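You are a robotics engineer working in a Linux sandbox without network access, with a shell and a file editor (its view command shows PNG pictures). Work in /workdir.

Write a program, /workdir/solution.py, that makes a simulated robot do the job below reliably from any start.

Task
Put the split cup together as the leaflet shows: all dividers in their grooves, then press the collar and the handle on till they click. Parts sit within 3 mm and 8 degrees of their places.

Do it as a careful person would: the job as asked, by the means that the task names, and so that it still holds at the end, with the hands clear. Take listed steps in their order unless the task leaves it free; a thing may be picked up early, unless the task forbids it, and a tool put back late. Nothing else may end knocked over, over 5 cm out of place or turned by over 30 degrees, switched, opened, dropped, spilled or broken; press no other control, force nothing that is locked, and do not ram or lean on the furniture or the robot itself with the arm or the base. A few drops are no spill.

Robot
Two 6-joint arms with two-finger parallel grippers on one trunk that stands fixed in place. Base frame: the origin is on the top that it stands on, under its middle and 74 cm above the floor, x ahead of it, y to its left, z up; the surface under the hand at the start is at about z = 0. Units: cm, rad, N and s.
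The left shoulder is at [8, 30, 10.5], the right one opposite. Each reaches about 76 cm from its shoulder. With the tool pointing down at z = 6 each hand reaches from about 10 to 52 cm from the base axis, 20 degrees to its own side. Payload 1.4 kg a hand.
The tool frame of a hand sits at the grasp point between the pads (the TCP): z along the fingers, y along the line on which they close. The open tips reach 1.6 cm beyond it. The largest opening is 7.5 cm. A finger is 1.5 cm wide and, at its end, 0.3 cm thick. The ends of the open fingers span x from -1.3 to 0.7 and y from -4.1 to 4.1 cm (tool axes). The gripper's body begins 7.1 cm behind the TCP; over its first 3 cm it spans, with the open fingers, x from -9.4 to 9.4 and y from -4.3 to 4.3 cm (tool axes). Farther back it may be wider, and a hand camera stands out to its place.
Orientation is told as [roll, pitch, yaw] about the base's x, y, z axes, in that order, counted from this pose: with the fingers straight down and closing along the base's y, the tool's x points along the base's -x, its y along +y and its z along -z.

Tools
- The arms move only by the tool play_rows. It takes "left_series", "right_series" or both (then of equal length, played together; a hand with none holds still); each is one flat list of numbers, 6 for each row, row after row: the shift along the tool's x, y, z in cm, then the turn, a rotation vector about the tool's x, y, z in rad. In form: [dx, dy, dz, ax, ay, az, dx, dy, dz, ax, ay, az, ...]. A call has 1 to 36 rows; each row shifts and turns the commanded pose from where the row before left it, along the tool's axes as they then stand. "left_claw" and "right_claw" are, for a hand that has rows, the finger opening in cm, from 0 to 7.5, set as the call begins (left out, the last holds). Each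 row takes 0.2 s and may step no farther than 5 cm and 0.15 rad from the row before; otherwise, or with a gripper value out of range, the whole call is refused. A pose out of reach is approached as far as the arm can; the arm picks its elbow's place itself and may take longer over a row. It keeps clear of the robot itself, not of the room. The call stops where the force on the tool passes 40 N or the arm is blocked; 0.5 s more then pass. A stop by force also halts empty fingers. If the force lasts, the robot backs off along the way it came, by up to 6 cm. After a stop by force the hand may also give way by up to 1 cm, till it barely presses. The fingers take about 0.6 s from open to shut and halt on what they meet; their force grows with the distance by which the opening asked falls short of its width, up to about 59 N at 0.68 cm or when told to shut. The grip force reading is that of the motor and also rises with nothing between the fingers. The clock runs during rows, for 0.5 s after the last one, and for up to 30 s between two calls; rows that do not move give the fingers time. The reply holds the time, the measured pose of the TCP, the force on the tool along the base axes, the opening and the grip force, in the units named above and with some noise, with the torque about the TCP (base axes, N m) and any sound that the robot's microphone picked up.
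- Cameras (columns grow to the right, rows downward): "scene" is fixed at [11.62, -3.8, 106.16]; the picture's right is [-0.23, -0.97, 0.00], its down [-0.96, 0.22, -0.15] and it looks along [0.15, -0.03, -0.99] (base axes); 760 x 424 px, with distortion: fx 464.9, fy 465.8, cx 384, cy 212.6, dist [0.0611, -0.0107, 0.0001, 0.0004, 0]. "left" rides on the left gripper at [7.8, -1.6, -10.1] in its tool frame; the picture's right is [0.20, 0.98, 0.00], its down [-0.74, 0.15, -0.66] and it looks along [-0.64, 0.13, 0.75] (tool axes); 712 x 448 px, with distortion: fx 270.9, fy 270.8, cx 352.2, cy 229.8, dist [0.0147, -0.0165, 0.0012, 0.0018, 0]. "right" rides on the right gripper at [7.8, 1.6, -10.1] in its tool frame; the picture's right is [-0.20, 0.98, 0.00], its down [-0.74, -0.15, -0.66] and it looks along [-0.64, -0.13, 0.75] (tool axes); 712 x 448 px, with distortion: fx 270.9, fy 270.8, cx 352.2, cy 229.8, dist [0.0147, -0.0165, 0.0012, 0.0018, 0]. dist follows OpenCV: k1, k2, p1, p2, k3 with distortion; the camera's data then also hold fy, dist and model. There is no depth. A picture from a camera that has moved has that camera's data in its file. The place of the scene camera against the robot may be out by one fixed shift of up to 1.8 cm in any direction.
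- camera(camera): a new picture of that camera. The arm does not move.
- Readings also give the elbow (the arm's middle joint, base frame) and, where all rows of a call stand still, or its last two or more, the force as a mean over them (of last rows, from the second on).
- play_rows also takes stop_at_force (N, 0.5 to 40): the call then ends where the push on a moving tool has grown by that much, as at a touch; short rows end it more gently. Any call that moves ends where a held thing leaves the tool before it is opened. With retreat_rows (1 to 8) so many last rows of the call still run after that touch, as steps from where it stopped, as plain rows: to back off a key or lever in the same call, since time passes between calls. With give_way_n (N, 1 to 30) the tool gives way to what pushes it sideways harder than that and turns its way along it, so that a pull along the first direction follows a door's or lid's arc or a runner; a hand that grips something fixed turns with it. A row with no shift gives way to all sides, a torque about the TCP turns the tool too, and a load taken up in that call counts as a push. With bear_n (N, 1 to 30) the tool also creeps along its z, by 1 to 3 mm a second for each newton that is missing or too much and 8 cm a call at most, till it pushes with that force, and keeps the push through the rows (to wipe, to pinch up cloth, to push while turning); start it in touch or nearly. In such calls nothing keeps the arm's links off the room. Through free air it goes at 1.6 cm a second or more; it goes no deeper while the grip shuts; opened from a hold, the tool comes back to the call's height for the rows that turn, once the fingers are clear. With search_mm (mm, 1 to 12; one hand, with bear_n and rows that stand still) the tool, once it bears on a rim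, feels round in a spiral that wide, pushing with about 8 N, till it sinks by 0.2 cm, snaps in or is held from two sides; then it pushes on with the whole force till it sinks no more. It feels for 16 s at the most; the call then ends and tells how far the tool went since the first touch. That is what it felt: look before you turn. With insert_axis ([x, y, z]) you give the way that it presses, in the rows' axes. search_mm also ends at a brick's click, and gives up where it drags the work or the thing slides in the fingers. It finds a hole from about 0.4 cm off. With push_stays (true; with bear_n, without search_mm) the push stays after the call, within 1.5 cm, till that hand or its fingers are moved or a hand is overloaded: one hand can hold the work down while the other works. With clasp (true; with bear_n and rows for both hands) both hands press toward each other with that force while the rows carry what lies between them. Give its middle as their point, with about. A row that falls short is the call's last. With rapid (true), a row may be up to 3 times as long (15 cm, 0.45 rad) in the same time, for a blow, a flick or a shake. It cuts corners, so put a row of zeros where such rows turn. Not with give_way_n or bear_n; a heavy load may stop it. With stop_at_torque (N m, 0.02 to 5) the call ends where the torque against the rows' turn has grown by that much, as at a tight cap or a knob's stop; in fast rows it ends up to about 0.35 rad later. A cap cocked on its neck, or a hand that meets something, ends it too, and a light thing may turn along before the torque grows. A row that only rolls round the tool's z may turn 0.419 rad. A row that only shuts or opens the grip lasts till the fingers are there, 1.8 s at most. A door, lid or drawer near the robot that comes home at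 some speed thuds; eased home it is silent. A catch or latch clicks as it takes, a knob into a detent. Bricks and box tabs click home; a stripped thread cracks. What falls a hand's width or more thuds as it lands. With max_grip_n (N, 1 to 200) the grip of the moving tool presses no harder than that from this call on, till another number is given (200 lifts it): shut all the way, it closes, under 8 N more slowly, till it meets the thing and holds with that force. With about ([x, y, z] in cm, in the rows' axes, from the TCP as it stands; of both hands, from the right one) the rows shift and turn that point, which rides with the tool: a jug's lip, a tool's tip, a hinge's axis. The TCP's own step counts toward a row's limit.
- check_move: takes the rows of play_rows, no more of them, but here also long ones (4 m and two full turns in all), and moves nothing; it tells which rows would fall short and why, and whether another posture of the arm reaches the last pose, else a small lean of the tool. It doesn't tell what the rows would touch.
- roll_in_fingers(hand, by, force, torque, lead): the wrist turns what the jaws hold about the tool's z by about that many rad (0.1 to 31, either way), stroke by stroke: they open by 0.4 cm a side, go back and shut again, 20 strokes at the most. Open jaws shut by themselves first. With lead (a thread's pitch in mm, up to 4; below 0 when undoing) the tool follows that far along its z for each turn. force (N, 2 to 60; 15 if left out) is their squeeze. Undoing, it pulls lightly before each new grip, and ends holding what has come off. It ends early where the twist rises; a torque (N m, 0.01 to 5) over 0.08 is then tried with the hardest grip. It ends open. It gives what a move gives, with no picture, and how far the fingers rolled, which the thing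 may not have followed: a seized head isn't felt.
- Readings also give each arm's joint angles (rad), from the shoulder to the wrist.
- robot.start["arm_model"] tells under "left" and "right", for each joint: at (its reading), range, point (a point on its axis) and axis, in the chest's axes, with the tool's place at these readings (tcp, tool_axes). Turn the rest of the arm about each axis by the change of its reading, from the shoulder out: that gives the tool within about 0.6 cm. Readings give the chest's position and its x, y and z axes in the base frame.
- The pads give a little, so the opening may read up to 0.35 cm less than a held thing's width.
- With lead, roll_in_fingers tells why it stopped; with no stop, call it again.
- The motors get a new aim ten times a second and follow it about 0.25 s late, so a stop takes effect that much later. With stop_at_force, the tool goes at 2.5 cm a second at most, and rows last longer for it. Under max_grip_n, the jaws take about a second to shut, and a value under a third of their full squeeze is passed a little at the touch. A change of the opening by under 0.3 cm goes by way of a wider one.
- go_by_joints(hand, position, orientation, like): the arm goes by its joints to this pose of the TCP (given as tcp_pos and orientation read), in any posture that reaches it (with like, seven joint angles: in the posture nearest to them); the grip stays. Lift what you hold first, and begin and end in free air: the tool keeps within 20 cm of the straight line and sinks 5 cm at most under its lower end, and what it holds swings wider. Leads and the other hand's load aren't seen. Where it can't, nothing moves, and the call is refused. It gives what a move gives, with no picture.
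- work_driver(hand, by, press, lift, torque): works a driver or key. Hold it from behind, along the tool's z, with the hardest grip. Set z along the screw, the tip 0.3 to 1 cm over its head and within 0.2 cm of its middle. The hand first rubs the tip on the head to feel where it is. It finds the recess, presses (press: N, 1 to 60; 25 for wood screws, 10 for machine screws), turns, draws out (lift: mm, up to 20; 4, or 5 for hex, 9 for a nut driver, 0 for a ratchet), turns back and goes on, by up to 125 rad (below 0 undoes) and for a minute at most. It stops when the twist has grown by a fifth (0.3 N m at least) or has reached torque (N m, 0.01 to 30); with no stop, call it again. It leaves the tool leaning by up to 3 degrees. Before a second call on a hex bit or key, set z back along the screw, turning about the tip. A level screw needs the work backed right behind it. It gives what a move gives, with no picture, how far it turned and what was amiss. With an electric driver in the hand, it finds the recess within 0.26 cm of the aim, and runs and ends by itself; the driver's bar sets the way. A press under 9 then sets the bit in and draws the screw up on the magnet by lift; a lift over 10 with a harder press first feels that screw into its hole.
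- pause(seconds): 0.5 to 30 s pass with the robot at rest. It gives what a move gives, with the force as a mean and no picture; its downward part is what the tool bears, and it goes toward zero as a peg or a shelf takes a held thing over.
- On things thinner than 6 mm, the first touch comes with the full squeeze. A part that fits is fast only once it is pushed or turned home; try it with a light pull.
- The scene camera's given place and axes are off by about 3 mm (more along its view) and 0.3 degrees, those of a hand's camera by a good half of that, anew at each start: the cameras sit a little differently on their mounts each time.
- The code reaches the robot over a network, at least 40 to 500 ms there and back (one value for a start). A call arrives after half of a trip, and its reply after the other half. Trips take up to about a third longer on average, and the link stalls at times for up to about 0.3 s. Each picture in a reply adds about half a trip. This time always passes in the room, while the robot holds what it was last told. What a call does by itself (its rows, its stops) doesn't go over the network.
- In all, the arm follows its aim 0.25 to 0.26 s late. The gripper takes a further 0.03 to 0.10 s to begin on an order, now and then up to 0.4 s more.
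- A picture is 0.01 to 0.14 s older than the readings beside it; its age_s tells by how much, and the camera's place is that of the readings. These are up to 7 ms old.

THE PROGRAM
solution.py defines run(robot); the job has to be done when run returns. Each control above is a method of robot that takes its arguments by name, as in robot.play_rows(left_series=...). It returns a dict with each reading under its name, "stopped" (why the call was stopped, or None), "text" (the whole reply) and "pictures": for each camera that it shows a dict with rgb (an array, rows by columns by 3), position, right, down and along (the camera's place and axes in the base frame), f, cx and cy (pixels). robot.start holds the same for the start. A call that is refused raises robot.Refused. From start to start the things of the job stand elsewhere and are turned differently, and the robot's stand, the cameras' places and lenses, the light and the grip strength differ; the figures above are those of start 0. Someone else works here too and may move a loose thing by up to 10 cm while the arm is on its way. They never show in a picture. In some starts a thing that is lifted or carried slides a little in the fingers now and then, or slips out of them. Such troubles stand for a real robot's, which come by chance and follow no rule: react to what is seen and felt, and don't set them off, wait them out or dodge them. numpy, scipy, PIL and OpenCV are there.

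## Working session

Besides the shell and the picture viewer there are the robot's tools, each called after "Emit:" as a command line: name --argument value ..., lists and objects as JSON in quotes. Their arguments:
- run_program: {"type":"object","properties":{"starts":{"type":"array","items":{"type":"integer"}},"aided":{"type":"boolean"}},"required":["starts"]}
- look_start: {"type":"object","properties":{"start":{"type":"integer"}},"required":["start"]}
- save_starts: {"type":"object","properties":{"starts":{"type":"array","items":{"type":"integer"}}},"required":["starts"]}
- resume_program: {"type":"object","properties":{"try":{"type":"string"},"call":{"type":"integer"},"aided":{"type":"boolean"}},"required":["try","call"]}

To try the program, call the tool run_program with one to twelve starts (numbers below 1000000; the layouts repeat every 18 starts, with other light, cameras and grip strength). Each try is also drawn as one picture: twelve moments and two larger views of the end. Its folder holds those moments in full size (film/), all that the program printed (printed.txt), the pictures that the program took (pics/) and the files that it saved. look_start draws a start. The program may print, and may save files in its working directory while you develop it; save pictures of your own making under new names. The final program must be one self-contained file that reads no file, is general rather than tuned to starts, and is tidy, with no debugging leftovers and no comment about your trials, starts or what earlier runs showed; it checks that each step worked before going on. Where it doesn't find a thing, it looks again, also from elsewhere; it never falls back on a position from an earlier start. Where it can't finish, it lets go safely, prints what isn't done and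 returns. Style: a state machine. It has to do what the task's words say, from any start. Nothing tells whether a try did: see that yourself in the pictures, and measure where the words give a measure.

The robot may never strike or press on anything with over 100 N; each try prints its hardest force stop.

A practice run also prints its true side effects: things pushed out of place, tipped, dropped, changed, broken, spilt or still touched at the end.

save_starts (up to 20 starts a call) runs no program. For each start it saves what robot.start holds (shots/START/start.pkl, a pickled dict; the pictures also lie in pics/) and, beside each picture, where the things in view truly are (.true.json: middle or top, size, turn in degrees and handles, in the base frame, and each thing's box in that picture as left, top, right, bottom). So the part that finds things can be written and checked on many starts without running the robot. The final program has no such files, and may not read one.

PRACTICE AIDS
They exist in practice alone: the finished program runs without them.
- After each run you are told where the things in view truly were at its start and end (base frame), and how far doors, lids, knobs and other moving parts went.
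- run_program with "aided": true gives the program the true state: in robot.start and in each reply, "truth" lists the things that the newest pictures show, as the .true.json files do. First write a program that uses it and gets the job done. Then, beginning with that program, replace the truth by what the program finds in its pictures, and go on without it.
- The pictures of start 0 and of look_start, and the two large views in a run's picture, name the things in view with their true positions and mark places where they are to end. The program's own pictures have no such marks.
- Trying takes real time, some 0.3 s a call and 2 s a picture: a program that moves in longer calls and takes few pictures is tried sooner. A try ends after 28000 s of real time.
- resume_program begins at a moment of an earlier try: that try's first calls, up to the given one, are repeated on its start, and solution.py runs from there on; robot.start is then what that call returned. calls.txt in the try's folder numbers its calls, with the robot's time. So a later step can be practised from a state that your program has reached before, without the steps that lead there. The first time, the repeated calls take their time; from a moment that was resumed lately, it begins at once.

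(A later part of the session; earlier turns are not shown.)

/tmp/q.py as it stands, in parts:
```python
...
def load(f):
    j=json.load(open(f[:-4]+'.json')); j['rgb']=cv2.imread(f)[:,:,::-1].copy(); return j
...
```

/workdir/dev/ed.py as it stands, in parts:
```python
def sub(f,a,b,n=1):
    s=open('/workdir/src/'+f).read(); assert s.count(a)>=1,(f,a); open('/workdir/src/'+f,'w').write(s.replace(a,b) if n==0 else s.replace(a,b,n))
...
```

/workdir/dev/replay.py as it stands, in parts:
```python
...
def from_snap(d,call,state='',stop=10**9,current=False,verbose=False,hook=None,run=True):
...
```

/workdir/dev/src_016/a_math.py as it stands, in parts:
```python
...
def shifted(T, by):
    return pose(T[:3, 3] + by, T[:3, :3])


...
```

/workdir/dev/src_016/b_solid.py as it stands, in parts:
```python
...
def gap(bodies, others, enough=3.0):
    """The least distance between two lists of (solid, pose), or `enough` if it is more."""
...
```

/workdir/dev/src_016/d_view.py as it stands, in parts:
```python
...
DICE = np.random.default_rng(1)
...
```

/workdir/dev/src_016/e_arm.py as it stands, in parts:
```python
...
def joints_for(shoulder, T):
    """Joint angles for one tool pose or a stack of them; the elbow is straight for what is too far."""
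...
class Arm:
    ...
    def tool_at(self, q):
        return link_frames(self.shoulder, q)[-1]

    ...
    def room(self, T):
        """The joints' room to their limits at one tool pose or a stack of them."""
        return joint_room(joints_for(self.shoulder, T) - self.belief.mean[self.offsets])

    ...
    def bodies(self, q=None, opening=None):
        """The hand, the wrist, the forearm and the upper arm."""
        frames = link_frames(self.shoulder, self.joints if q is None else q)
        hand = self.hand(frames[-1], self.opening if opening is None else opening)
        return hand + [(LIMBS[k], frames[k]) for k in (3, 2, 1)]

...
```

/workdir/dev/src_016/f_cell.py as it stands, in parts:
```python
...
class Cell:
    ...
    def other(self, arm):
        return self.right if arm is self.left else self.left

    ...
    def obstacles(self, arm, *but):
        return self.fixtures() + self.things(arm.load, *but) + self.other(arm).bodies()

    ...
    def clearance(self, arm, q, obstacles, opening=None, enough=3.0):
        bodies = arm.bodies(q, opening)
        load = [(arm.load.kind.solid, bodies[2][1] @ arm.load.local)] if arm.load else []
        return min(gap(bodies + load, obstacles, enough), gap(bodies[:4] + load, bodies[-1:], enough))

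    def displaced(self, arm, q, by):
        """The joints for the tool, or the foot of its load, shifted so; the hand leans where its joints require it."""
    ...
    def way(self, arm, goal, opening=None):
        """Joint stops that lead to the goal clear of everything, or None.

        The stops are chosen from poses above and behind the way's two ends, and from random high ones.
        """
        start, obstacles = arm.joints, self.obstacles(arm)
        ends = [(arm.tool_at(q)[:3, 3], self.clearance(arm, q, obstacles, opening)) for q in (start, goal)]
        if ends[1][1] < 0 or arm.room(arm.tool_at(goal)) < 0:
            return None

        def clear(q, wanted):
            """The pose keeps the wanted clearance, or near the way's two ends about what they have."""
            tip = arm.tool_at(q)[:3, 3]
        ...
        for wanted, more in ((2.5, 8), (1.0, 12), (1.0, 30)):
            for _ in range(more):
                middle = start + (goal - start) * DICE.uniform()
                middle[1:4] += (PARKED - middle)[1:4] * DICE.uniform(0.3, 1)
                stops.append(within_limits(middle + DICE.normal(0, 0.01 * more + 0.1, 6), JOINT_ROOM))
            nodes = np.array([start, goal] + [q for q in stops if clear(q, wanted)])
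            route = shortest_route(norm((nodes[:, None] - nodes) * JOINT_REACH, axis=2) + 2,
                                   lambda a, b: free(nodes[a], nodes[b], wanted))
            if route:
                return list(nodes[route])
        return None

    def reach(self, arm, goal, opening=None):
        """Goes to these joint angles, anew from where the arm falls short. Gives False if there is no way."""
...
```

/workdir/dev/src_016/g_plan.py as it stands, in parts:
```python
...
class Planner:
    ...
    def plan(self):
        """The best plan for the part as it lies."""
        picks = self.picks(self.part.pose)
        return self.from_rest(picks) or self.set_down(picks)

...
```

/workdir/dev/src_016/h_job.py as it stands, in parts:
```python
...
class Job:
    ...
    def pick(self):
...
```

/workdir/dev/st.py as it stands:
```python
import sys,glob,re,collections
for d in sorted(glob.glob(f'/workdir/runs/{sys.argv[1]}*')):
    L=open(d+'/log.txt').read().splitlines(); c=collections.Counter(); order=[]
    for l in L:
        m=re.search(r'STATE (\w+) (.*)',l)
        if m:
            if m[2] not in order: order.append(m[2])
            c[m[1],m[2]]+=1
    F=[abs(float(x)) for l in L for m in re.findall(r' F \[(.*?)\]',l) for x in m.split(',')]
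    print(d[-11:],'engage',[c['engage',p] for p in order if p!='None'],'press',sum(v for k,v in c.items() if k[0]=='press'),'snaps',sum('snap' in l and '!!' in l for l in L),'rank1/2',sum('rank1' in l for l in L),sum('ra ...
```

```bash
cd /workdir/dev; sed -n 208,345p ../runs/016_start66/log.txt | cut -c1-200; cat fits.py | head -20; cat pv.py | head
```

```text
[139 291s] STATE make_plan first short divider
[139 291s] PLAN left w0.28 at[-0.3  0.   8.9] z[ 0.  -0.5 -0.9] x[-0.   0.9 -0.5] room0.32 c0.1 | seat left w0.28 at[-0.3  0.   8.9] z[ 0.  -0.5 -0.9] x[-0.   0.9 -0.5] room0.28 c0.9 | meet None | spo
[139 291s] STATE pick first short divider
[142 303s]    l:cup                  merit 0.64 n 292 mis 1 [-0.22 -0.09 -0.22] [-0.3  0.3  0.1]  
[142 303s]    l:first short divider  merit 0.80 n 48 mis 0 [0.01 0.06 0.02] [ 0.1  0.  -0.1]  
[145 307s]    l:cup                  merit 0.63 n 263 mis 0 [-0.02  0.   -0.02] [-0.   0.1  0. ]  
[145 307s]    l:first short divider  merit 0.82 n 59 mis 0 [0.02 0.   0.01] [-0.  0.  0.]  
[148 312s] grasped [ 0.07  0.    0.06  0.    0.   -0.  ] left lag [ 0.03  0.01 -0.  ] F [-1.11, -0.05, 0.12] open 0.21 grip 50.2
[149 314s] lifted left lag [ 0.08 -0.02  0.29] F [-1.0, 0.5, -0.8] open 0.21 grip 49.8
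[150 314s]    l:cup                  merit 0.64 n 226 mis 0 [ 0.02 -0.09  0.  ] [-0.   0.  -0.1]  
[150 314s]    l:first short divider  merit 0.88 n 72 mis 1 [0.22 0.02 0.08] [ 0.1 -0.8  0.1]  
[150 314s] STATE bring first short divider
[152 323s] !! right stopped in row 1 (left hand): the held thing left the tool; the commanded pose is now the measured one ['stopped in row 1 (left hand): the held thing left the tool; the commanded p
[152 323s] TROUBLE the right arm was stopped on its way
[152 323s] STATE recover first short divider
[153 324s] STATE lost first short divider
[154 326s] STATE check first short divider
[156 326s]    l:cup                  merit 0.84 n 259 mis 0 [ 0.17 -0.02  0.16] [ 0.1 -0.3 -0.2]  
[156 326s]    l:first short divider  merit 0.65 n 20 mis 1 [0.03 0.38 0.03] [2.2 0.7 0. ] rank1 0.49 
[156 326s] checked h=0.00 [0.03 0.38 0.03] [2.2 0.7 0. ] sd [0.49 0.32 0.52] [2.1 4.5 2.2] inhand 
[156 326s] []
[156 326s] TROUBLE the first short divider does not sit right
[156 326s] STATE recover first short divider
[158 326s]    l:cup                  merit 0.84 n 254 mis 0 [-0.01 -0.    0.01] [-0. -0. -0.]  
[158 326s] STATE make_plan first short divider
[158 326s] no plan
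[158 326s] TROUBLE no grip takes the first short divider to its seat
[158 326s] STATE recover first short divider
[160 326s]    l:cup                  merit 0.83 n 263 mis 0 [-0.01 -0.    0.01] [-0. -0. -0.]  
[160 326s] STATE find first short divider
[162 337s]    l:cup                  merit 0.65 n 429 mis 1 [ 0.17 -0.03  0.06] [-0.1 -0.4 -0.2]  
[162 337s]    also [(np.float64(0.28), array([30.4, -1.8,  6.5]))]
[162 337s]    search left:first short divider 0.34 (array([31.89,  5.08, 13.1 ]), -105, array([-0.  , -0.23,  0.97]))
[164 348s]    l:cup                  merit 0.70 n 487 mis 1 [-0.18  0.16  0.06] [0.1 0.1 0.3]  
[164 348s]    also [(0.72, array([32.7, -2.5,  6.4]))]
[164 348s]    search left:first short divider 0.78 (array([32.01,  4.72, 13.3 ]), -88, array([0., 0., 1.]))
[166 362s]    l:cup                  merit 0.53 n 323 mis 0 [-0.1   0.03 -0.14] [-0.1  0.1  0.1]  
[166 362s]    also [(0.51, array([34.9,  4. ,  6.1]))]
[166 362s]    search left:first short divider 0.66 (array([31.85,  2.37, 11.91]), 96, array([ 0.65, -0.09,  0.76]))
[169 378s]    r:cup                  merit 0.77 n 459 mis 0 [ 0.07 -0.05  0.05] [0.  0.  0.1]  
[169 378s]    also [(0.45, array([32.7,  5.1,  7. ])), (np.float64(0.28), array([26.3, 29.2,  6.2]))]
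[169 378s]    search right:first short divider 0.45 (array([32.08, -0.83, 13.62]), 89, array([-0.06, -0.16,  0.99]))
[171 389s]    r:cup                  merit 0.54 n 292 mis 1 [ 0.28  0.12 -0.01] [-0.  -0.2 -0.4]  
[171 389s]    also [(np.float64(0.36), array([37.8,  2.1,  2.1]))]
[171 389s]    search right:first short divider 0.42 (array([32.87,  4.5 ,  8.19]), -110, array([-0.13,  0.89,  0.44]))
[173 400s]    r:cup                  merit 0.47 n 339 mis 2 [-0.06 -0.21 -0.25] [-0.3 -0.2  0.4]  
[173 400s]    search right:first short divider 0.33 (array([34.48,  1.81,  6.11]), 75, array([-0.  , -0.33,  0.94]))
[175 415s]    s:cup                  merit 0.68 n 458 mis 0 [ 0.01 -0.03  0.15] [ 0.   0.  -0.1]  
[175 415s]    search scene:first short divider 0.66 (array([26.68, 28.15,  6.27]), 83, array([-0.02, -0.25,  0.97]))
[177 426s]    search left:first short divider 0.55 (array([26.12, 27.91,  6.53]), -89, array([ 0.11, -0.01,  0.99]))
[179 438s]    l:cup                  merit 0.56 n 127 mis 3 [-0.2  -0.51 -0.64] [-0.8  0.5 -0.3]  
[179 438s]    search left:first short divider 0.58 (array([26.15, 28.66,  6.74]), -89, array([-0.  ,  0.01,  1.  ]))
[179 438s]    l:first short divider  merit 0.83 n 53 mis 0 [ 0.14  0.08 -0.23] [-0.4  0.1  0.1]  
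[179 438s] [('collar', array([ 28.59, -23.63,   2.63])), ('handle', array([45.04, 10.96,  2.55]))]
[179 438s] STATE make_plan first short divider
[179 438s] PLAN left w0.28 at[-0.2  0.   8.9] z[ 0.  -0.4 -0.9] x[-0.   0.9 -0.4] room0.23 c0.4 | seat left w0.28 at[-0.2  0.   8.9] z[-0.  -0.4 -0.9] x[-0.   0.9 -0.4] room0.27 c1.1 | meet None | spo
[179 438s] STATE pick first short divider
[181 452s]    l:cup                  merit 0.40 n 105 mis 1 [ 0.14 -0.44 -0.07] [-0.4 -0.1 -0.4]  REJ
[181 452s]    l:first short divider  merit 0.78 n 39 mis 0 [ 0.03 -0.09 -0.12] [-0.3  0.  -0.2]  
[183 456s]    l:cup                  merit 0.44 n 88 mis 1 [ 0.08 -0.22 -0.02] [-0.1 -0.  -0.3]  
[183 456s]    l:first short divider  merit 0.63 n 15 mis 0 [ 0.    0.03 -0.  ] [ 0.  0. -0.]  
[187 462s] grasped [-0.04  0.   -0.07 -0.    0.    0.  ] left lag [0.04 0.05 0.07] F [0.16, -0.53, -0.25] open 0.2 grip 50.0
[188 464s] lifted left lag [-0.06 -0.04  0.08] F [2.4, 0.0, 0.0] open 0.2 grip 50.2
[189 464s]    l:cup                  merit 0.00 n 7 mis 0 [ 0. -0. -0.] [-0.  0. -0.]  REJ
[189 464s]    l:first short divider  merit 0.71 n 20 mis 0 [-0.05  0.03 -0.03] [ 0.   0.  -0.1]  
[189 464s] STATE bring first short divider
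[191 475s] helper [ 28.41 -10.05  16.73] [ 0.49  0.67 -0.56] 27.18630924217289
[193 475s]    l:cup                  merit 0.74 n 278 mis 1 [ 0.23 -0.05  0.22] [ 0.1 -0.4 -0.1]  
[193 475s]    r:cup                  merit 0.69 n 372 mis 0 [-0.12 -0.1   0.  ] [-0.   0.   0.2]  
[193 475s]    r:first short divider  merit 0.61 n 83 mis 1 [-0.44 -0.02 -0.31] [-0.1  1.4 -0.3] rank1 0.51 
[193 475s]    l:first short divider  merit 0.49 n 72 mis 1 [-0.01  0.02 -0.02] [0.2 0.2 0.4] rank1 0.51 
[193 475s] arrived h=7.75 [-0.71  0.04 -0.35] [ 0.3  2.1 -0.3] sd [0.07 0.04 0.06] [0.4 0.7 0.4] inhand [ 0.3   0.01  0.14 -0.12  1.65  0.  ]
[197 481s]    l:cup                  merit 0.72 n 265 mis 1 [-0.06  0.13  0.02] [ 0.1 -0.   0.2]  
[197 481s]    r:cup                  merit 0.69 n 348 mis 0 [-0.    0.   -0.01] [-0. -0. -0.]  
[197 481s]    l:first short divider  merit 0.59 n 72 mis 1 [-0.01  0.02 -0.  ] [0.1 0.2 0.3]  
[197 481s]    r:first short divider  merit 0.63 n 77 mis 0 [-0.01  0.02 -0.02] [-0.  -0.  -0.1]  
[197 481s] lined h=7.05 [ 0.05 -0.07 -0.1 ] [-0.1  0.4  0.2] sd [0.05 0.03 0.05] [0.3 0.5 0.3] inhand [ 0.29  0.01  0.14 -0.33  1.79 -0.18]
[197 481s] STATE align first short divider
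[202 489s]    l:cup                  merit 0.73 n 254 mis 0 [ 0.   -0.03  0.  ] [-0. -0. -0.]  
[202 489s]    r:cup                  merit 0.69 n 350 mis 0 [0.01 0.   0.  ] [-0. -0. -0.]  
[202 489s]    l:first short divider  merit 0.80 n 72 mis 0 [-0.    0.01 -0.  ] [0.1 0.1 0.1]  
[202 489s]    r:first short divider  merit 0.57 n 75 mis 0 [-0.02  0.01 -0.  ] [-0.  0. -0.]  
[202 489s] lined h=6.50 [-0.01 -0.    0.12] [ 0.2 -0.  -0. ] sd [0.05 0.03 0.04] [0.2 0.5 0.2] inhand [ 0.28  0.01  0.14 -0.41  1.9  -0.24]
[202 489s] STATE engage first short divider
[203 494s] pushed 0 [ 0.01  0.01 -0.68] left lag [-0.01  0.02  0.01] F [0.9, -0.7, 1.8] open 0.2 grip 49.7
[205 494s]    l:cup                  merit 0.71 n 291 mis 0 [0.01 0.   0.03] [-0. -0. -0.]  
[205 494s]    r:cup                  merit 0.70 n 352 mis 0 [ 0.01 -0.    0.02] [-0. -0.  0.]  
[205 494s]    l:first short divider  merit 0.70 n 65 mis 0 [ 0.   -0.01  0.  ] [-0.  0.  0.]  
[205 494s]    r:first short divider  merit 0.61 n 64 mis 0 [-0.02  0.    0.02] [ 0. -0. -0.]  
[205 494s] engaged h=6.15 [-0.02  0.01 -0.67] [-0.1  0.2  0. ] sd [0.06 0.03 0.05] [0.3 0.5 0.3] inhand [ 0.28  0.01  0.13 -0.38  1.91 -0.28]
[205 494s] STATE lower first short divider
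[206 499s] lowered [-0.03 -0.01  3.46] left lag [-0.04  0.03  0.03] F [0.6, -1.9, -0.1] open 0.2 grip 50.5
[207 501s] lowered [ 0.05 -0.06  1.4 ] left lag [0.02 0.03 0.06] F [5.3, -3.7, 3.2] open 0.2 grip 50.6
[208 502s] lowered [0.13 0.06 0.61] left lag [ 0.    0.02 -0.32] F [1.7, -1.2, 2.6] open 0.2 grip 49.8
[209 504s] home [0.22 0.04 0.45] left lag [ 0.02  0.01 -1.16] F [5.1, -2.7, 8.6] open 0.19 grip 50.1
[211 504s]    l:cup                  merit 0.71 n 324 mis 1 [ 0.13 -0.09 -0.03] [-0.1 -0.1 -0.2]  
[211 504s]    r:cup                  merit 0.69 n 369 mis 0 [0.01 0.01 0.  ] [ 0. -0.  0.]  
[211 504s]    l:first short divider  merit 0.49 n 28 mis 0 [ 0.   -0.01 -0.01] [-0. -0.  0.]  
[211 504s]    r:first short divider  merit 0.29 n 16 mis 0 [-0.  0. -0.] [-0.  0. -0.]  REJ
[211 504s] home h=0.00 [0.07 0.12 0.47] [ 0.5 -1.1  0.3] sd [0.1  0.05 0.08] [0.3 0.6 0.3] inhand [ 0.29  0.01  0.13 -0.36  1.88 -0.33]
[214 512s] STATE check first short divider
[216 512s]    l:cup                  merit 0.70 n 378 mis 1 [-0.01 -0.02  0.04] [-0.1  0.   0.3]  
[216 512s]    r:cup                  merit 0.73 n 368 mis 2 [0.   0.03 0.03] [ 0.  -0.   0.1]  
[216 512s]    l:first short divider  merit 0.70 n 31 mis 4 [-0.04 -0.86 -0.01] [ 5.3 -0.8 -3.8] rank1 0.44 
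[216 512s]    r:first short divider  merit 0.00 n 10 mis 0 [0. 0. 0.] [ 0.  0. -0.] rank1 0.44 REJ
[216 512s] checked h=0.00 [ 0.03 -0.74  0.45] [ 5.9 -1.8 -3.5] sd [0.51 0.06 0.52] [0.9 4.9 1.3] inhand 
[216 512s] []
[216 512s] TROUBLE the first short divider does not sit right
[216 512s] STATE recover first short divider
[219 517s]    l:cup                  merit 0.68 n 415 mis 1 [-0.12  0.16  0.04] [0.1 0.1 0.3]  
[219 517s]    r:cup                  merit 0.72 n 388 mis 1 [0.01 0.01 0.01] [ 0.  -0.   0.1]  
[219 517s] STATE make_plan first short divider
[219 517s] no plan
[219 517s] TROUBLE no grip takes the first short divider to its seat
[219 517s] STATE recover first short divider
[221 517s]    l:cup                  merit 0.70 n 405 mis 0 [-0.02  0.01  0.01] [-0.  0.  0.]  
[221 517s]    r:cup                  merit 0.73 n 389 mis 0 [0.   0.   0.01] [ 0. -0.  0.]  
[221 517s] STATE find first short divider
[224 532s]    s:cup                  merit 0.74 n 449 mis 0 [-0.    0.01  0.03] [0. 0. 0.]  
[224 532s]    search scene:first short divider 0.00 None
[226 541s]    r:cup                  merit 0.68 n 370 mis 1 [ 0.06 -0.13  0.02] [ 0.1 -0.1  0.4]  
[226 541s]    search right:first short divider 0.00 None
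[228 546s]    r:cup                  merit 0.63 n 150 mis 1 [0.2  0.23 0.03] [ 0.1 -0.1 -0.3]  
[228 546s]    search right:first short divider 0.00 None
[231 563s]    l:cup                  merit 0.59 n 331 mis 0 [-0.01 -0.14 -0.07] [-0.1  0.1 -0.3]  
[231 563s]    search left:first short divider 0.00 None
[234 577s]    r:cup                  merit 0.68 n 527 mis 1 [ 0.02 -0.06 -0.11] [ 0.2 -0.2  0.6]  
[234 577s]    search right:first short divider 0.40 (array([32.47, 13.25,  6.21]), -91, array([-0.01,  0.22,  0.98]))
[237 590s]    l:cup                  merit 0.50 n 135 mis 0 [-0.05  0.   -0.04] [-0.1  0.1  0.2]  
[237 590s]    search left:first short divider 0.00 None
[239 601s]    l:cup                  merit 0.56 n 368 mis 1 [-0.02 -0.07 -0.22] [-0.1  0.3 -0.1]  
[239 601s]    search left:first short divider 0.00 None
[241 610s]    l:cup                  merit 0.59 n 289 mis 0 [-0.09 -0.08 -0.07] [-0.1  0.2 -0.1]  
[241 610s]    search left:first short divider 0.00 None
[244 625s]    search right:first short divider 0.00 None
[244 625s] TROUBLE the first short divider is not to be seen
[244 625s] STATE recover first short divider
[246 625s] STATE find first short divider
import cv2,sys,glob,numpy as np
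# usage: fits.py rundir first last [cols] [size]
d,a,b=sys.argv[1],int(sys.argv[2]),int(sys.argv[3]); cols=int(sys.argv[4]) if len(sys.argv)>4 else 5; sz=int(sys.argv[5]) if len(sys.argv)>5 else 300
fs=[f for f in sorted(glob.glob(d+'/fits/*.jpg')) if a<=int(f.split('/')[-1][:4])<=b]
ims=[cv2.resize(cv2.imread(f),(sz,sz),interpolation=cv2.INTER_AREA) for f in fs][:20]
while len(ims)%cols: ims.append(ims[0]*0)
cv2.imwrite('/tmp/a.png',np.vstack([np.hstack(ims[j:j+cols]) for j in range(0,len(ims),cols)])); print(len(fs))
import sys,pickle,cv2,numpy as np
# usage: pv.py run call call ...  -> /tmp/a.png (hand pictures turned upright)
import glob
d=glob.glob('/workdir/runs/'+sys.argv[1]+'*')[0]; st,log=pickle.load(open(d+'/calls.pkl','rb')); first=int(open(d+'/log.txt').readline()[1:].split()[0]); ims=[]
for c in sys.argv[2:]:
    n,k,r=log[int(c)-1-first]; nm,p=list(r['pictures'].items())[0]; im=cv2.imdecode(p['png'],1)[:,:,::-1]
    im=cv2.resize(im if nm=='scene' else im[::-1,::-1],(712,448)); im=np.clip(255*(im/255.)**.8,0,255).astype(np.uint8); cv2.putText(im,f'{c} {nm}',(4,16),0,.6,(0,255,255),2); ims.append(im)
    print(c,[(x['name'],x['centre'],x.get('yaw'),x.get('tilt')) for x in r.get('truth') or [] if not any(w in x['name'] for w in('shirt','board','leaflet'))])
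if len(ims)>1:
    if len(ims)%2: ims.append(ims[0]*0)
```

```bash
cd /workdir/dev; python3 pv.py 016_start66 155 156 162 164 166 169; python3 -c "
import pickle
st,log=pickle.load(open('/workdir/runs/016_start66/calls.pkl','rb'))
for i in (150,151,152,153):
    n,k,r=log[i]; print(i+1,n,[ (a,len(b)//6) if 'series' in a else (a,b) for a,b in k.items()]); print(r['text'][:1500] if i==151 else r['text'].splitlines()[-1])
"
```

```text
155 []
156 []
162 []
164 []
166 []
169 []
151 play_rows [('left_series', 12)]
chest axes: [[1.0, 0.0, 0.0], [0.0, 1.0, 0.0], [0.0, 0.0, 1.0]]
152 play_rows [('right_series', 15), ('right_claw', 7.5)]
time: 322.8
left_tcp_pos: [32.04, 2.13, 19.46]
left_orientation: [-0.002, -0.541, -1.567]
left_wrist_force: [1.5, -0.3, 0.0]
left_ft_torque: [0.0, 0.02, -0.04]
left_opening: 0.0
left_grip_force: 38.0
left_joint angles: [0.724, 0.218, 0.0, 1.328, 1.216, 1.176, -0.766]
left_elbow: [11.74, 24.85, 36.29]
right_tcp_pos: [32.37, -35.69, 27.5]
right_orientation: [0.021, -0.623, -0.222]
right_wrist_force: [-0.5, 0.8, 2.7]
right_ft_torque: [0.01, 0.01, 0.03]
right_opening: 7.55
right_grip_force: 0.0
right_joint angles: [-0.227, -0.258, 0.0, 1.501, 1.276, 1.546, -0.003]
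right_elbow: [1.33, -28.83, 36.14]
right joints allow a turn about the tool's z of: [2.094, -2.094]
chest position: [-0.0, -0.01, 10.5]
chest axes: [[1.0, 0.0, 0.0], [0.0, 1.0, 0.0], [0.0, 0.0, 1.0]]
stopped in row 1 (left hand): the held thing left the tool; the commanded pose is now the measured one
153 play_rows [('left_series', 4), ('left_claw', 0.0)]
chest axes: [[1.0, 0.0, 0.0], [0.0, 1.0, 0.0], [0.0, 0.0, 1.0]]
154 play_rows [('left_series', 3)]
chest axes: [[1.0, 0.0, 0.0], [0.0, 1.0, 0.0], [0.0, 0.0, 1.0]]
```

View /tmp/a.png

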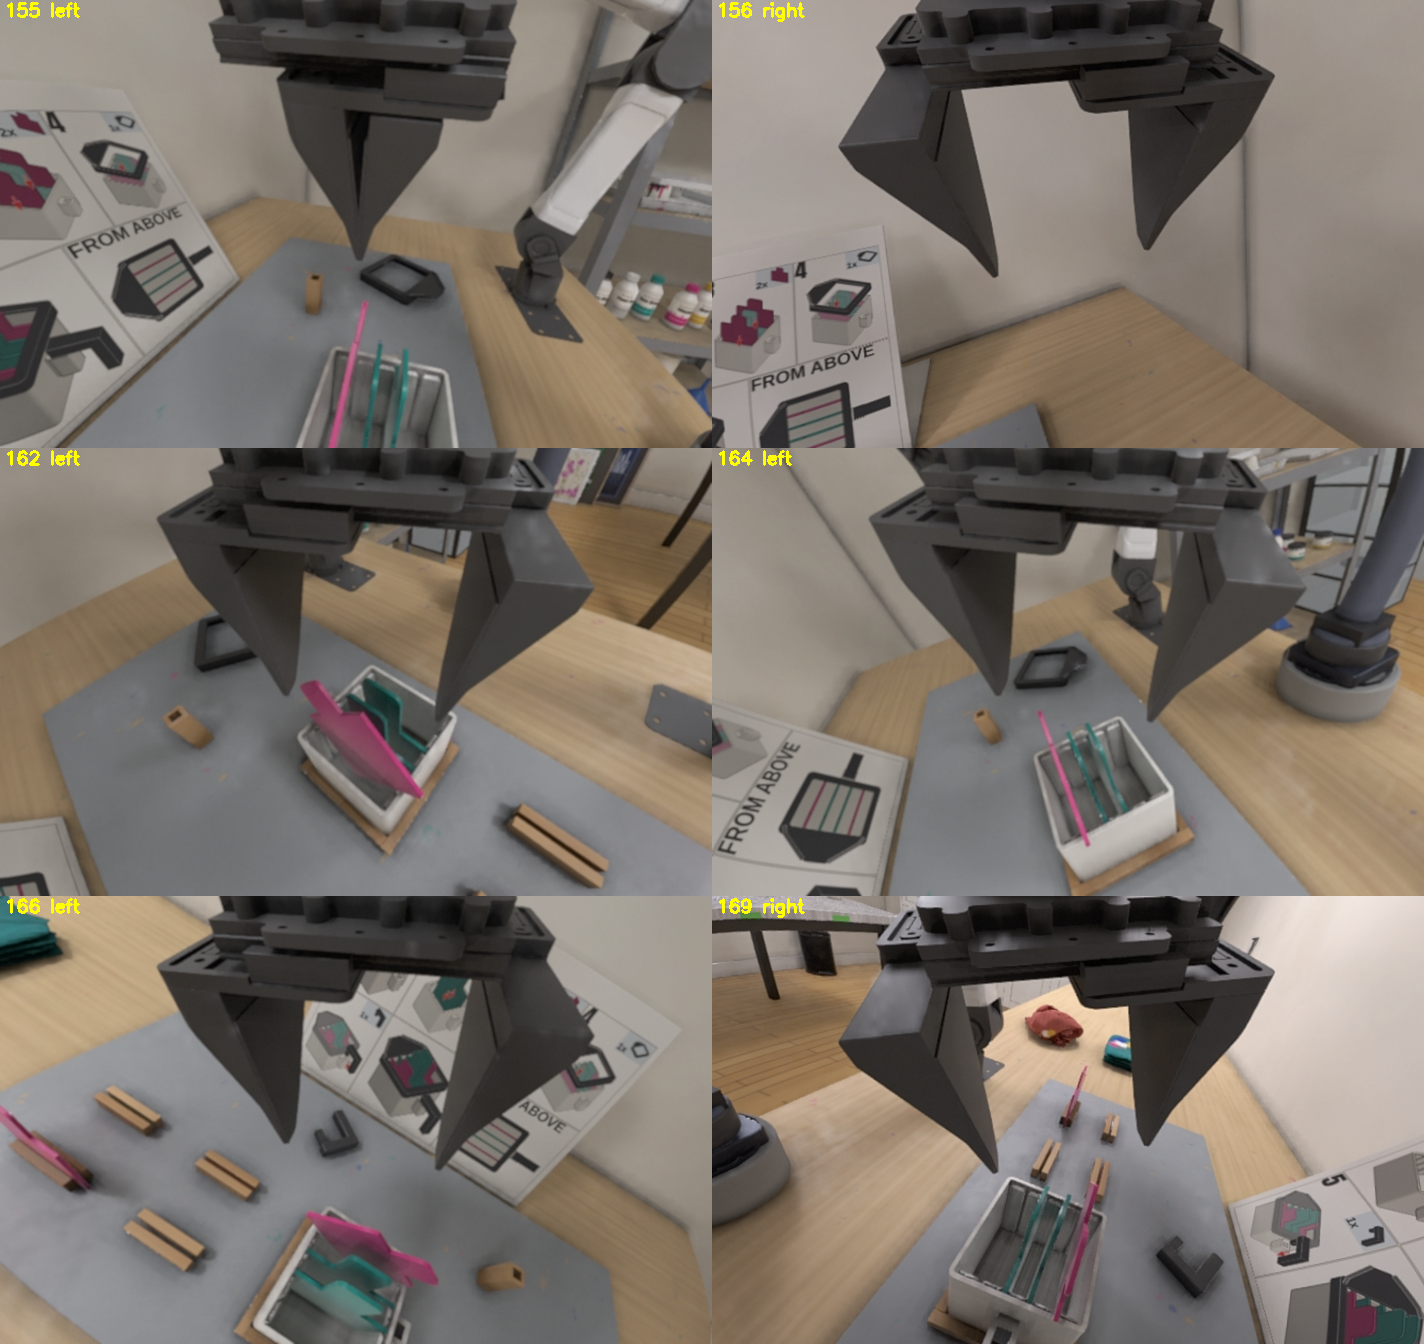

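```bash
cd /workdir/dev; grep -n "STATE\|TROUBLE\|!!\|PLAN" ../runs/016_start63/log.txt | sed -n '/collar/,$p' | cut -c1-260 | head -60; python3 st.py 016; cat replay.py; cat resume.py; cat ed.py
```

```text
279:[182 352s] STATE make_plan collar
280:[182 352s] PLAN right w0.87 at[-0.1 -4.4  2.1] z[-0.  -0.2 -1. ] x[ 0.1  1.  -0.2] room0.13 c0.4 | seat right w0.87 at[-0.1 -4.4  2.1] z[-0.   0.2 -1. ] x[-0.  -1.  -0.2] room0.23 c0.9 | meet None | spot None
281:[182 352s] STATE pick collar
287:[195 379s] STATE bring collar
299:[205 407s] STATE align collar
305:[209 415s] STATE engage collar
312:[212 422s] STATE lower collar
313:[213 429s] !! right None ['heard: snap']
315:[215 433s] STATE check collar
322:[217 433s] STATE choose collar
323:[217 433s] STATE make_plan handle
324:[217 433s] PLAN right w4.96 at[1.9 1.  0.8] z[-0. -0. -1.] x[ 1.  -0.2 -0. ] room0.20 c0.8 | seat None | meet None | spot [ 35. -22.   3.]
325:[217 433s] STATE pick handle
334:[229 480s] STATE set_down handle
335:[229 480s] TROUBLE the right arm found no free way
336:[229 480s] STATE recover handle
338:[232 502s] STATE inspect handle
341:[235 509s] STATE make_plan handle
342:[235 509s] PLAN right w4.96 at[1.9 1.  0.7] z[-0. -0. -1.] x[ 1.  -0.1  0. ] room0.18 c0.0 | seat None | meet None | spot [ 36. -23.   3.]
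343:[235 509s] STATE set_down handle
344:[235 509s] TROUBLE the right arm found no free way
345:[235 509s] STATE recover handle
347:[238 524s] STATE inspect handle
350:[240 524s] STATE make_plan handle
351:[240 524s] PLAN right w4.96 at[1.9 1.  0.7] z[-0. -0. -1.] x[ 1.  -0.1  0. ] room0.18 c0.0 | seat None | meet None | spot [ 36. -23.   3.]
352:[240 524s] STATE set_down handle
353:[240 524s] TROUBLE the right arm found no free way
354:[240 524s] STATE recover handle
356:[243 550s] STATE inspect handle
359:[245 550s] STATE put_aside handle
361:[252 581s] STATE find handle
369:[256 602s] STATE make_plan handle
370:[256 602s] PLAN right w4.96 at[1.9 1.2 0.6] z[-0.1  0.2 -1. ] x[ 0.4 -0.9 -0.3] room0.34 c0.6 | seat left w1.6 at[1.9 0.  1.8] z[-0.  -0.3 -0.9] x[ 0.   0.9 -0.3] room0.21 c0.7 | meet [ 26. -10.  14.] | spot None
371:[256 602s] STATE pick handle
380:[268 633s] STATE hand_over handle
398:[289 697s] STATE bring handle
410:[298 718s] STATE align handle
416:[304 729s] STATE engage handle
423:[307 736s] STATE lower handle
425:[309 745s] !! left None ['heard: snap']
427:[312 749s] STATE check handle
434:[314 749s] STATE choose handle
435:[314 749s] STATE finish handle
436:[316 766s] STATE report handle
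016_start55 engage [2, 2, 1, 2, 1, 1] press 0 snaps 2 rank1/2 4 0 REJ 3 Fmax 6.8 []
016_start58 engage [1, 3, 3, 1, 1, 1] press 0 snaps 2 rank1/2 5 0 REJ 1 Fmax 7.5 []
016_start59 engage [1, 1, 1, 3, 1, 1] press 0 snaps 2 rank1/2 4 0 REJ 3 Fmax 8.9 []
016_start60 engage [2, 3, 1, 1, 1, 1] press 0 snaps 2 rank1/2 7 0 REJ 3 Fmax 8.4 []
016_start61 engage [2, 2, 1, 1, 2, 1] press 0 snaps 2 rank1/2 8 0 REJ 1 Fmax 8.2 []
016_start62 engage [1, 3, 2, 1, 1, 1] press 0 snaps 2 rank1/2 6 0 REJ 3 Fmax 8.1 [" right None ['right hand out of reach, approached as far as ", " right None ['right hand out of reach, approached as far as ", " right None ['right hand out of reach, approached as far as "]
016_start63 engage [1, 1, 1, 1, 1, 1] press 0 snaps 2 rank1/2 11 0 REJ 3 Fmax 7.4 []
016_start64 engage [1, 1, 1, 1, 1, 1] press 0 snaps 2 rank1/2 4 0 REJ 3 Fmax 4.73 []
016_start65 engage [1, 1, 2, 2, 1, 1] press 0 snaps 2 rank1/2 4 1 REJ 1 Fmax 6.1 []
016_start66 engage [1, 3, 1] press 0 snaps 0 rank1/2 7 0 REJ 5 Fmax 8.6 [' right stopped in row 1 (left hand): the held thing left the']
import sys,pickle,os,time; sys.path.insert(0,'/workdir/dev'); from build import source
import cv2
class End(BaseException): pass
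class Replay:
    class Refused(Exception): pass
    def __init__(s,d,stop=10**9):
        s.start,s.log=pickle.load(open(d+'/calls.pkl','rb')); s.i=0; s.stop=stop
        s.start=s.dec(s.start)
    def dec(s,r):
        r=dict(r)
        if r.get('pictures'): r['pictures']={c:dict(p,rgb=cv2.imdecode(p['png'],1)) for c,p in r['pictures'].items()}
        return r
    def __getattr__(s,name):
        def call(**k):
            if s.i>=min(len(s.log),s.stop): raise End('end')
            n,a,r=s.log[s.i]
            if n!=name or a.get('camera')!=k.get('camera') or (('left_series' in a)!=('left_series' in k)): raise End(f'diverged at {s.i}: {n} {list(a)} vs {name} {list(k)}')
            s.i+=1; return s.dec(r)
        return call
def replay(d,stop=10**9,current=False,verbose=False):
    """gives (globals, job) after replaying; with the run's own code unless current"""
    d=os.path.abspath(d); G={'__name__':'builtins'}; exec(compile(source() if current else open(d+'/solution.py').read(),'sol','exec'),G)
    os.makedirs('/tmp/w',exist_ok=True); os.chdir('/tmp/w'); os.system('rm -rf fits log.txt'); G['_D'].save=False; G['_D'].verbose=verbose
    job=G['Job'](G['DBG_Robot'](Replay(d,stop)))
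    try: job.run(job.survey)
    except End as e: print('replay:',e)
    G['_D'].verbose=True
    return G,job
def from_snap(d,call,state='',stop=10**9,current=False,verbose=False,hook=None,run=True):
    import glob
    d=os.path.abspath(d); G={'__name__':'builtins'}; exec(compile(source() if current else open(d+'/solution.py').read(),'sol','exec'),G)
    os.makedirs('/tmp/w',exist_ok=True); os.chdir('/tmp/w'); os.system('rm -rf fits log.txt'); G['_D'].save=False; G['_D'].verbose=verbose
    if hook: hook(G)
    R=Replay(d,stop); f=sorted(glob.glob(f'{d}/snaps/{call:04d}_{state}*.pkl'))[-1]
    first=int(open(d+'/log.txt').readline()[1:].split()[0]); R.i=call-first; R.stop=stop-first
    job,st=G['DBG_restore'](G['DBG_Robot'](R),open(f,'rb').read())
    if current:
        for a in job.cell.arms:
            if not hasattr(a,'mean_mount'): a.mean_mount=a.mount; a.pictures=0
    if run:
        try: job.run(st)
        except End as e: print('replay:',e)
    G['_D'].verbose=True
    return G,job
import sys,glob,base64,zlib,os; sys.path.insert(0,'/workdir/dev'); from build import source
# usage: resume.py run call [state] [python file or code run after restore]
fs=sorted(glob.glob(f'/workdir/runs/{sys.argv[1]}/snaps/{int(sys.argv[2]):04d}_{sys.argv[3] if len(sys.argv)>3 else ""}*.pkl')); print(fs)
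p=sys.argv[4] if len(sys.argv)>4 else ''
if os.path.exists(p): p=open(p).read()
s=source()+f'\nSNAP={base64.b64encode(zlib.compress(open(fs[-1],"rb").read()))!r}\nPATCH={p!r}\n'
open('/workdir/solution.py','w').write(s)
def sub(f,a,b,n=1):
    s=open('/workdir/src/'+f).read(); assert s.count(a)>=1,(f,a); open('/workdir/src/'+f,'w').write(s.replace(a,b) if n==0 else s.replace(a,b,n))
def between(f,a,b,new):
    s=open('/workdir/src/'+f).read(); i=s.index(a); j=s.index(b,i); open('/workdir/src/'+f,'w').write(s[:i]+new+s[j:])
```

```bash
cd /workdir/dev; cat > /tmp/t.py <<'E'
import sys; sys.path.insert(0,'/workdir/dev')
from replay import *
G,job=from_snap('../runs/016_start63',229,'set_down',run=False)
globals().update({k:v for k,v in G.items() if k[0]!='_'})
c,arm,part,spot=job.cell,job.arm,job.part,job.plan.spot
goal=joints_for(arm.shoulder, shifted(spot @ job.plan.pick.grip.tool, 2.5 * Z))
ob=c.obstacles(arm)
print('start',arm.joints,c.clearance(arm,arm.joints,ob),'goal',goal,c.clearance(arm,goal,ob),arm.room(arm.tool_at(goal)), arm.room(arm.pose))
for q in (arm.joints,goal):
    b=arm.bodies(q); load=[(arm.load.kind.solid, b[2][1] @ arm.load.local)]
    print([[round(gap([x],[o]),1) for o in ob] for x in b+load][0]); 
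    for i,x in enumerate(b+load): print(i,[(j,round(float(gap([x],[o])),1)) for j,o in enumerate(ob) if gap([x],[o])<2.5])
    print('self',gap(b[:4]+load,b[-1:]))
import time
for i in range(3):
    t=time.time(); print(c.way(arm,goal),time.time()-t)
print(c.other(arm).joints)
E
python3 /tmp/t.py
```

```text
start [ 1.3   0.66 -0.34 -0.3  -0.    1.7 ] 0.8803516468147894 goal [ 0.42  0.05  0.46 -0.51  0.    1.67] 2.4825330855750005 0.34765566710431933 0.186515170457462
[3.0, 3.0, np.float64(2.1), 3.0, np.float64(1.7), 3.0, 3.0, 3.0, 3.0, 3.0, 3.0, 3.0, 3.0, 3.0, 3.0, np.float64(1.8), 3.0, 3.0, 3.0, 3.0, 3.0, 3.0, 3.0]
0 [(2, 2.1), (4, 1.7), (15, 1.8)]
1 [(2, 2.0)]
2 [(15, 2.2)]
3 []
4 []
5 [(1, 1.3)]
6 [(1, 1.3)]
7 [(2, 1.8), (4, 1.2), (6, 0.9), (10, 1.1), (12, 2.5), (14, 1.7), (15, 2.3)]
self 3.0
[3.0, 3.0, np.float64(2.7), 3.0, 3.0, 3.0, 3.0, 3.0, 3.0, 3.0, 3.0, 3.0, 3.0, 3.0, 3.0, 3.0, 3.0, 3.0, 3.0, 3.0, 3.0, 3.0, 3.0]
0 []
1 []
2 []
3 []
4 []
5 []
6 []
7 [(2, 2.5)]
self 3.0
None 25.026045083999634
None 20.10957098007202
[array([ 1.24,  0.37, -0.48, -0.51,  0.63,  1.77]), array([ 0.42,  0.01,  0.31, -0.33, -0.  ,  1.67]), array([ 0.42,  0.05,  0.46, -0.51,  0.  ,  1.67])] 10.932092905044556
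[ 0.19 -0.25 -0.1  -0.3  -0.01  0.01]
```

```bash
cd /workdir/dev; cat >> /tmp/t.py <<'E'
E
sed -i '/^import time/,$d' /tmp/t.py; cat >> /tmp/t.py <<'E'
start=arm.joints
for direction in (Z,-arm.tool_at(start)[:3,2]):
  for d in (2,4.5,7.5,11):
    q=c.displaced(arm,start,d*direction); b=arm.bodies(q); load=[(arm.load.kind.solid, b[2][1] @ arm.load.local)]
    print(d,q,arm.tool_at(q)[:3,3],[(i,j,round(float(gap([x],[o])),1)) for i,x in enumerate(b+load) for j,o in enumerate(ob) if gap([x],[o])<2.0])
    for s in (0.1,.2,.3,.5):
        p=q+(goal-q)*s; b=arm.bodies(p); load=[(arm.load.kind.solid, b[2][1] @ arm.load.local)]
        print('     ',s,arm.tool_at(p)[:3,3],[(i,j,round(float(gap([x],[o])),1)) for i,x in enumerate(b+load) for j,o in enumerate(ob) if gap([x],[o])<1.0])
  break
E
python3 /tmp/t.py | tail -20
```

```text
2 [ 1.3   0.65 -0.42 -0.22 -0.    1.7 ] [21.94 10.69  7.48] [(0, 15, 1.9), (5, 1, 1.4), (6, 1, 1.2), (7, 10, 1.1), (7, 14, 1.8), (7, 15, 1.0)]
      0.1 [24.99  7.94  7.74] [(0, 10, 0.2), (0, 15, -0.1), (7, 10, -0.5), (7, 12, -0.2), (7, 14, -0.5), (7, 15, 0.2)]
      0.2 [27.64  4.9   7.91] [(0, 10, -0.2), (0, 14, -0.3), (0, 15, -0.2), (1, 10, 1.0), (1, 15, -0.2), (7, 10, -0.2), (7, 11, -0.2), (7, 12, -0.1), (7, 13, 0.3), (7, 14, -0.1), (7, 15, 0.2)]
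      0.3 [29.89  1.65  8.  ] [(0, 10, 0.3), (0, 11, 0.7), (0, 12, -0.1), (0, 14, -0.1), (0, 15, -0.1), (1, 10, -0.1), (1, 11, -0.1), (1, 12, -0.3), (1, 13, 0.4), (1, 14, 0.4), (1, 15, -0.3), (7, 10, -0.1), (7, 11, -0.1), (7, 12, -0.1), (7, 13, -0.1), (7, 14, 0.8), (7, 15, 0.2)]
      0.5 [33.05 -5.31  7.91] [(1, 10, -0.3), (1, 11, -0.6), (1, 12, -0.1), (1, 13, -0.0), (1, 15, -0.3), (7, 10, 0.1), (7, 15, 0.2)]
4.5 [ 1.3   0.66 -0.53 -0.12 -0.    1.7 ] [21.94 10.69  9.98] [(5, 1, 1.2), (6, 1, 1.3), (7, 10, 1.1), (7, 14, 1.8), (7, 15, 0.5)]
      0.1 [25.02  8.01 10.  ] [(0, 10, 0.2), (0, 15, -0.1), (7, 10, -0.6), (7, 12, -0.3), (7, 14, -0.3), (7, 15, -0.5)]
      0.2 [27.71  5.03  9.93] [(0, 10, 0.2), (0, 14, -0.1), (0, 15, -0.2), (1, 10, 1.0), (1, 15, -0.1), (7, 10, -0.6), (7, 11, -0.1), (7, 12, -0.2), (7, 13, 0.3), (7, 14, -0.5), (7, 15, -0.6)]
      0.3 [29.98  1.81  9.77] [(0, 10, 0.8), (0, 11, 0.7), (0, 12, -0.1), (0, 14, -0.2), (0, 15, 0.6), (1, 10, 0.4), (1, 11, -0.1), (1, 12, 0.6), (1, 13, 0.4), (1, 15, 0.0), (7, 10, -0.2), (7, 11, -0.6), (7, 12, -0.6), (7, 13, -0.5), (7, 14, 0.9), (7, 15, -0.3)]
      0.5 [33.2  -5.14  9.18] [(1, 10, -0.2), (1, 11, -0.6), (1, 12, 0.4), (1, 13, 0.3), (1, 15, -0.2), (7, 10, 0.1), (7, 15, -0.1)]
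7.5 [ 1.3   0.6  -0.55 -0.1  -0.01  1.71] [21.9  10.58 12.94] [(5, 1, 1.2), (7, 15, 1.7)]
      0.1 [24.98  7.94 12.6 ] []
      0.2 [27.69  5.   12.18] [(0, 14, -0.1), (7, 11, -0.0), (7, 12, -0.2), (7, 13, 0.2), (7, 14, -0.5), (7, 15, 0.9)]
      0.3 [29.98  1.8  11.68] [(0, 11, 0.8), (0, 12, 0.3), (0, 14, 0.1), (0, 15, 0.8), (1, 11, 0.7), (1, 13, 0.6), (1, 15, 0.9), (7, 11, -0.6), (7, 12, -0.3), (7, 13, -0.3), (7, 14, 0.9), (7, 15, 0.7)]
      0.5 [33.23 -5.11 10.47] [(1, 10, 0.1), (1, 11, 0.3), (1, 12, 0.9), (1, 13, 0.8), (1, 15, -0.1), (7, 10, 0.1), (7, 15, -0.1)]
11 [ 1.31  0.53 -0.55 -0.1  -0.02  1.71] [21.83 10.42 16.35] [(5, 1, 1.8)]
      0.1 [24.93  7.85 15.59] []
      0.2 [27.66  4.95 14.76] [(0, 12, 0.9), (7, 11, -0.0), (7, 12, -0.1)]
      0.3 [29.98  1.8  13.87] [(0, 11, 0.7), (0, 12, 0.2), (1, 11, 0.8), (7, 11, -0.6), (7, 12, -0.5), (7, 13, 0.9)]
      0.5 [33.29 -5.06 11.92] [(1, 11, 1.0), (7, 15, 0.9)]
```

```bash
cd /workdir/dev; python3 - <<'E'
from ed import *
sub('f_cell.py','''        The stops are chosen from poses above and behind the way's two ends, and from random high ones.
''','''        The stops are chosen from poses above, behind and beside the way's two ends, and from random high ones.
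''')
sub('f_cell.py','''            if route:
                return list(nodes[route])
        return None
''','''            if route:
                return list(nodes[route])
            stops += [self.displaced(arm, q, rise * Z + DICE.normal(0, 1.5, 3)) for q in (start, goal) for rise in range(2, 17, 2)]
        return None
''')
E
cat > /tmp/t.py <<'E'
import sys; sys.path.insert(0,'/workdir/dev')
from replay import *
G,job=from_snap('../runs/016_start63',229,'set_down',run=False,current=True)
globals().update({k:v for k,v in G.items() if k[0]!='_'})
c,arm,part,spot=job.cell,job.arm,job.part,job.plan.spot
goal=joints_for(arm.shoulder, shifted(spot @ job.plan.pick.grip.tool, 2.5 * Z))
import time
for i in range(8):
    t=time.time(); w=c.way(arm,goal); print(w and [arm.tool_at(q)[:3,3].round(1) for q in w],time.time()-t)
E
python3 /tmp/t.py
```

```text
None 28.943583488464355
None 19.74489164352417
[array([22.3, 13.3,  8.5]), array([24.7,  9.4, 23. ]), array([ 33.3, -22.6,   6.1])] 8.846435308456421
None 15.049950361251831
[array([28.9, 19. , 20.1]), array([ 33.3, -22.6,   8.1]), array([ 33.3, -22.6,   6.1])] 14.868130922317505
None 21.74645709991455
None 18.530693531036377
None 24.75191020965576
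```

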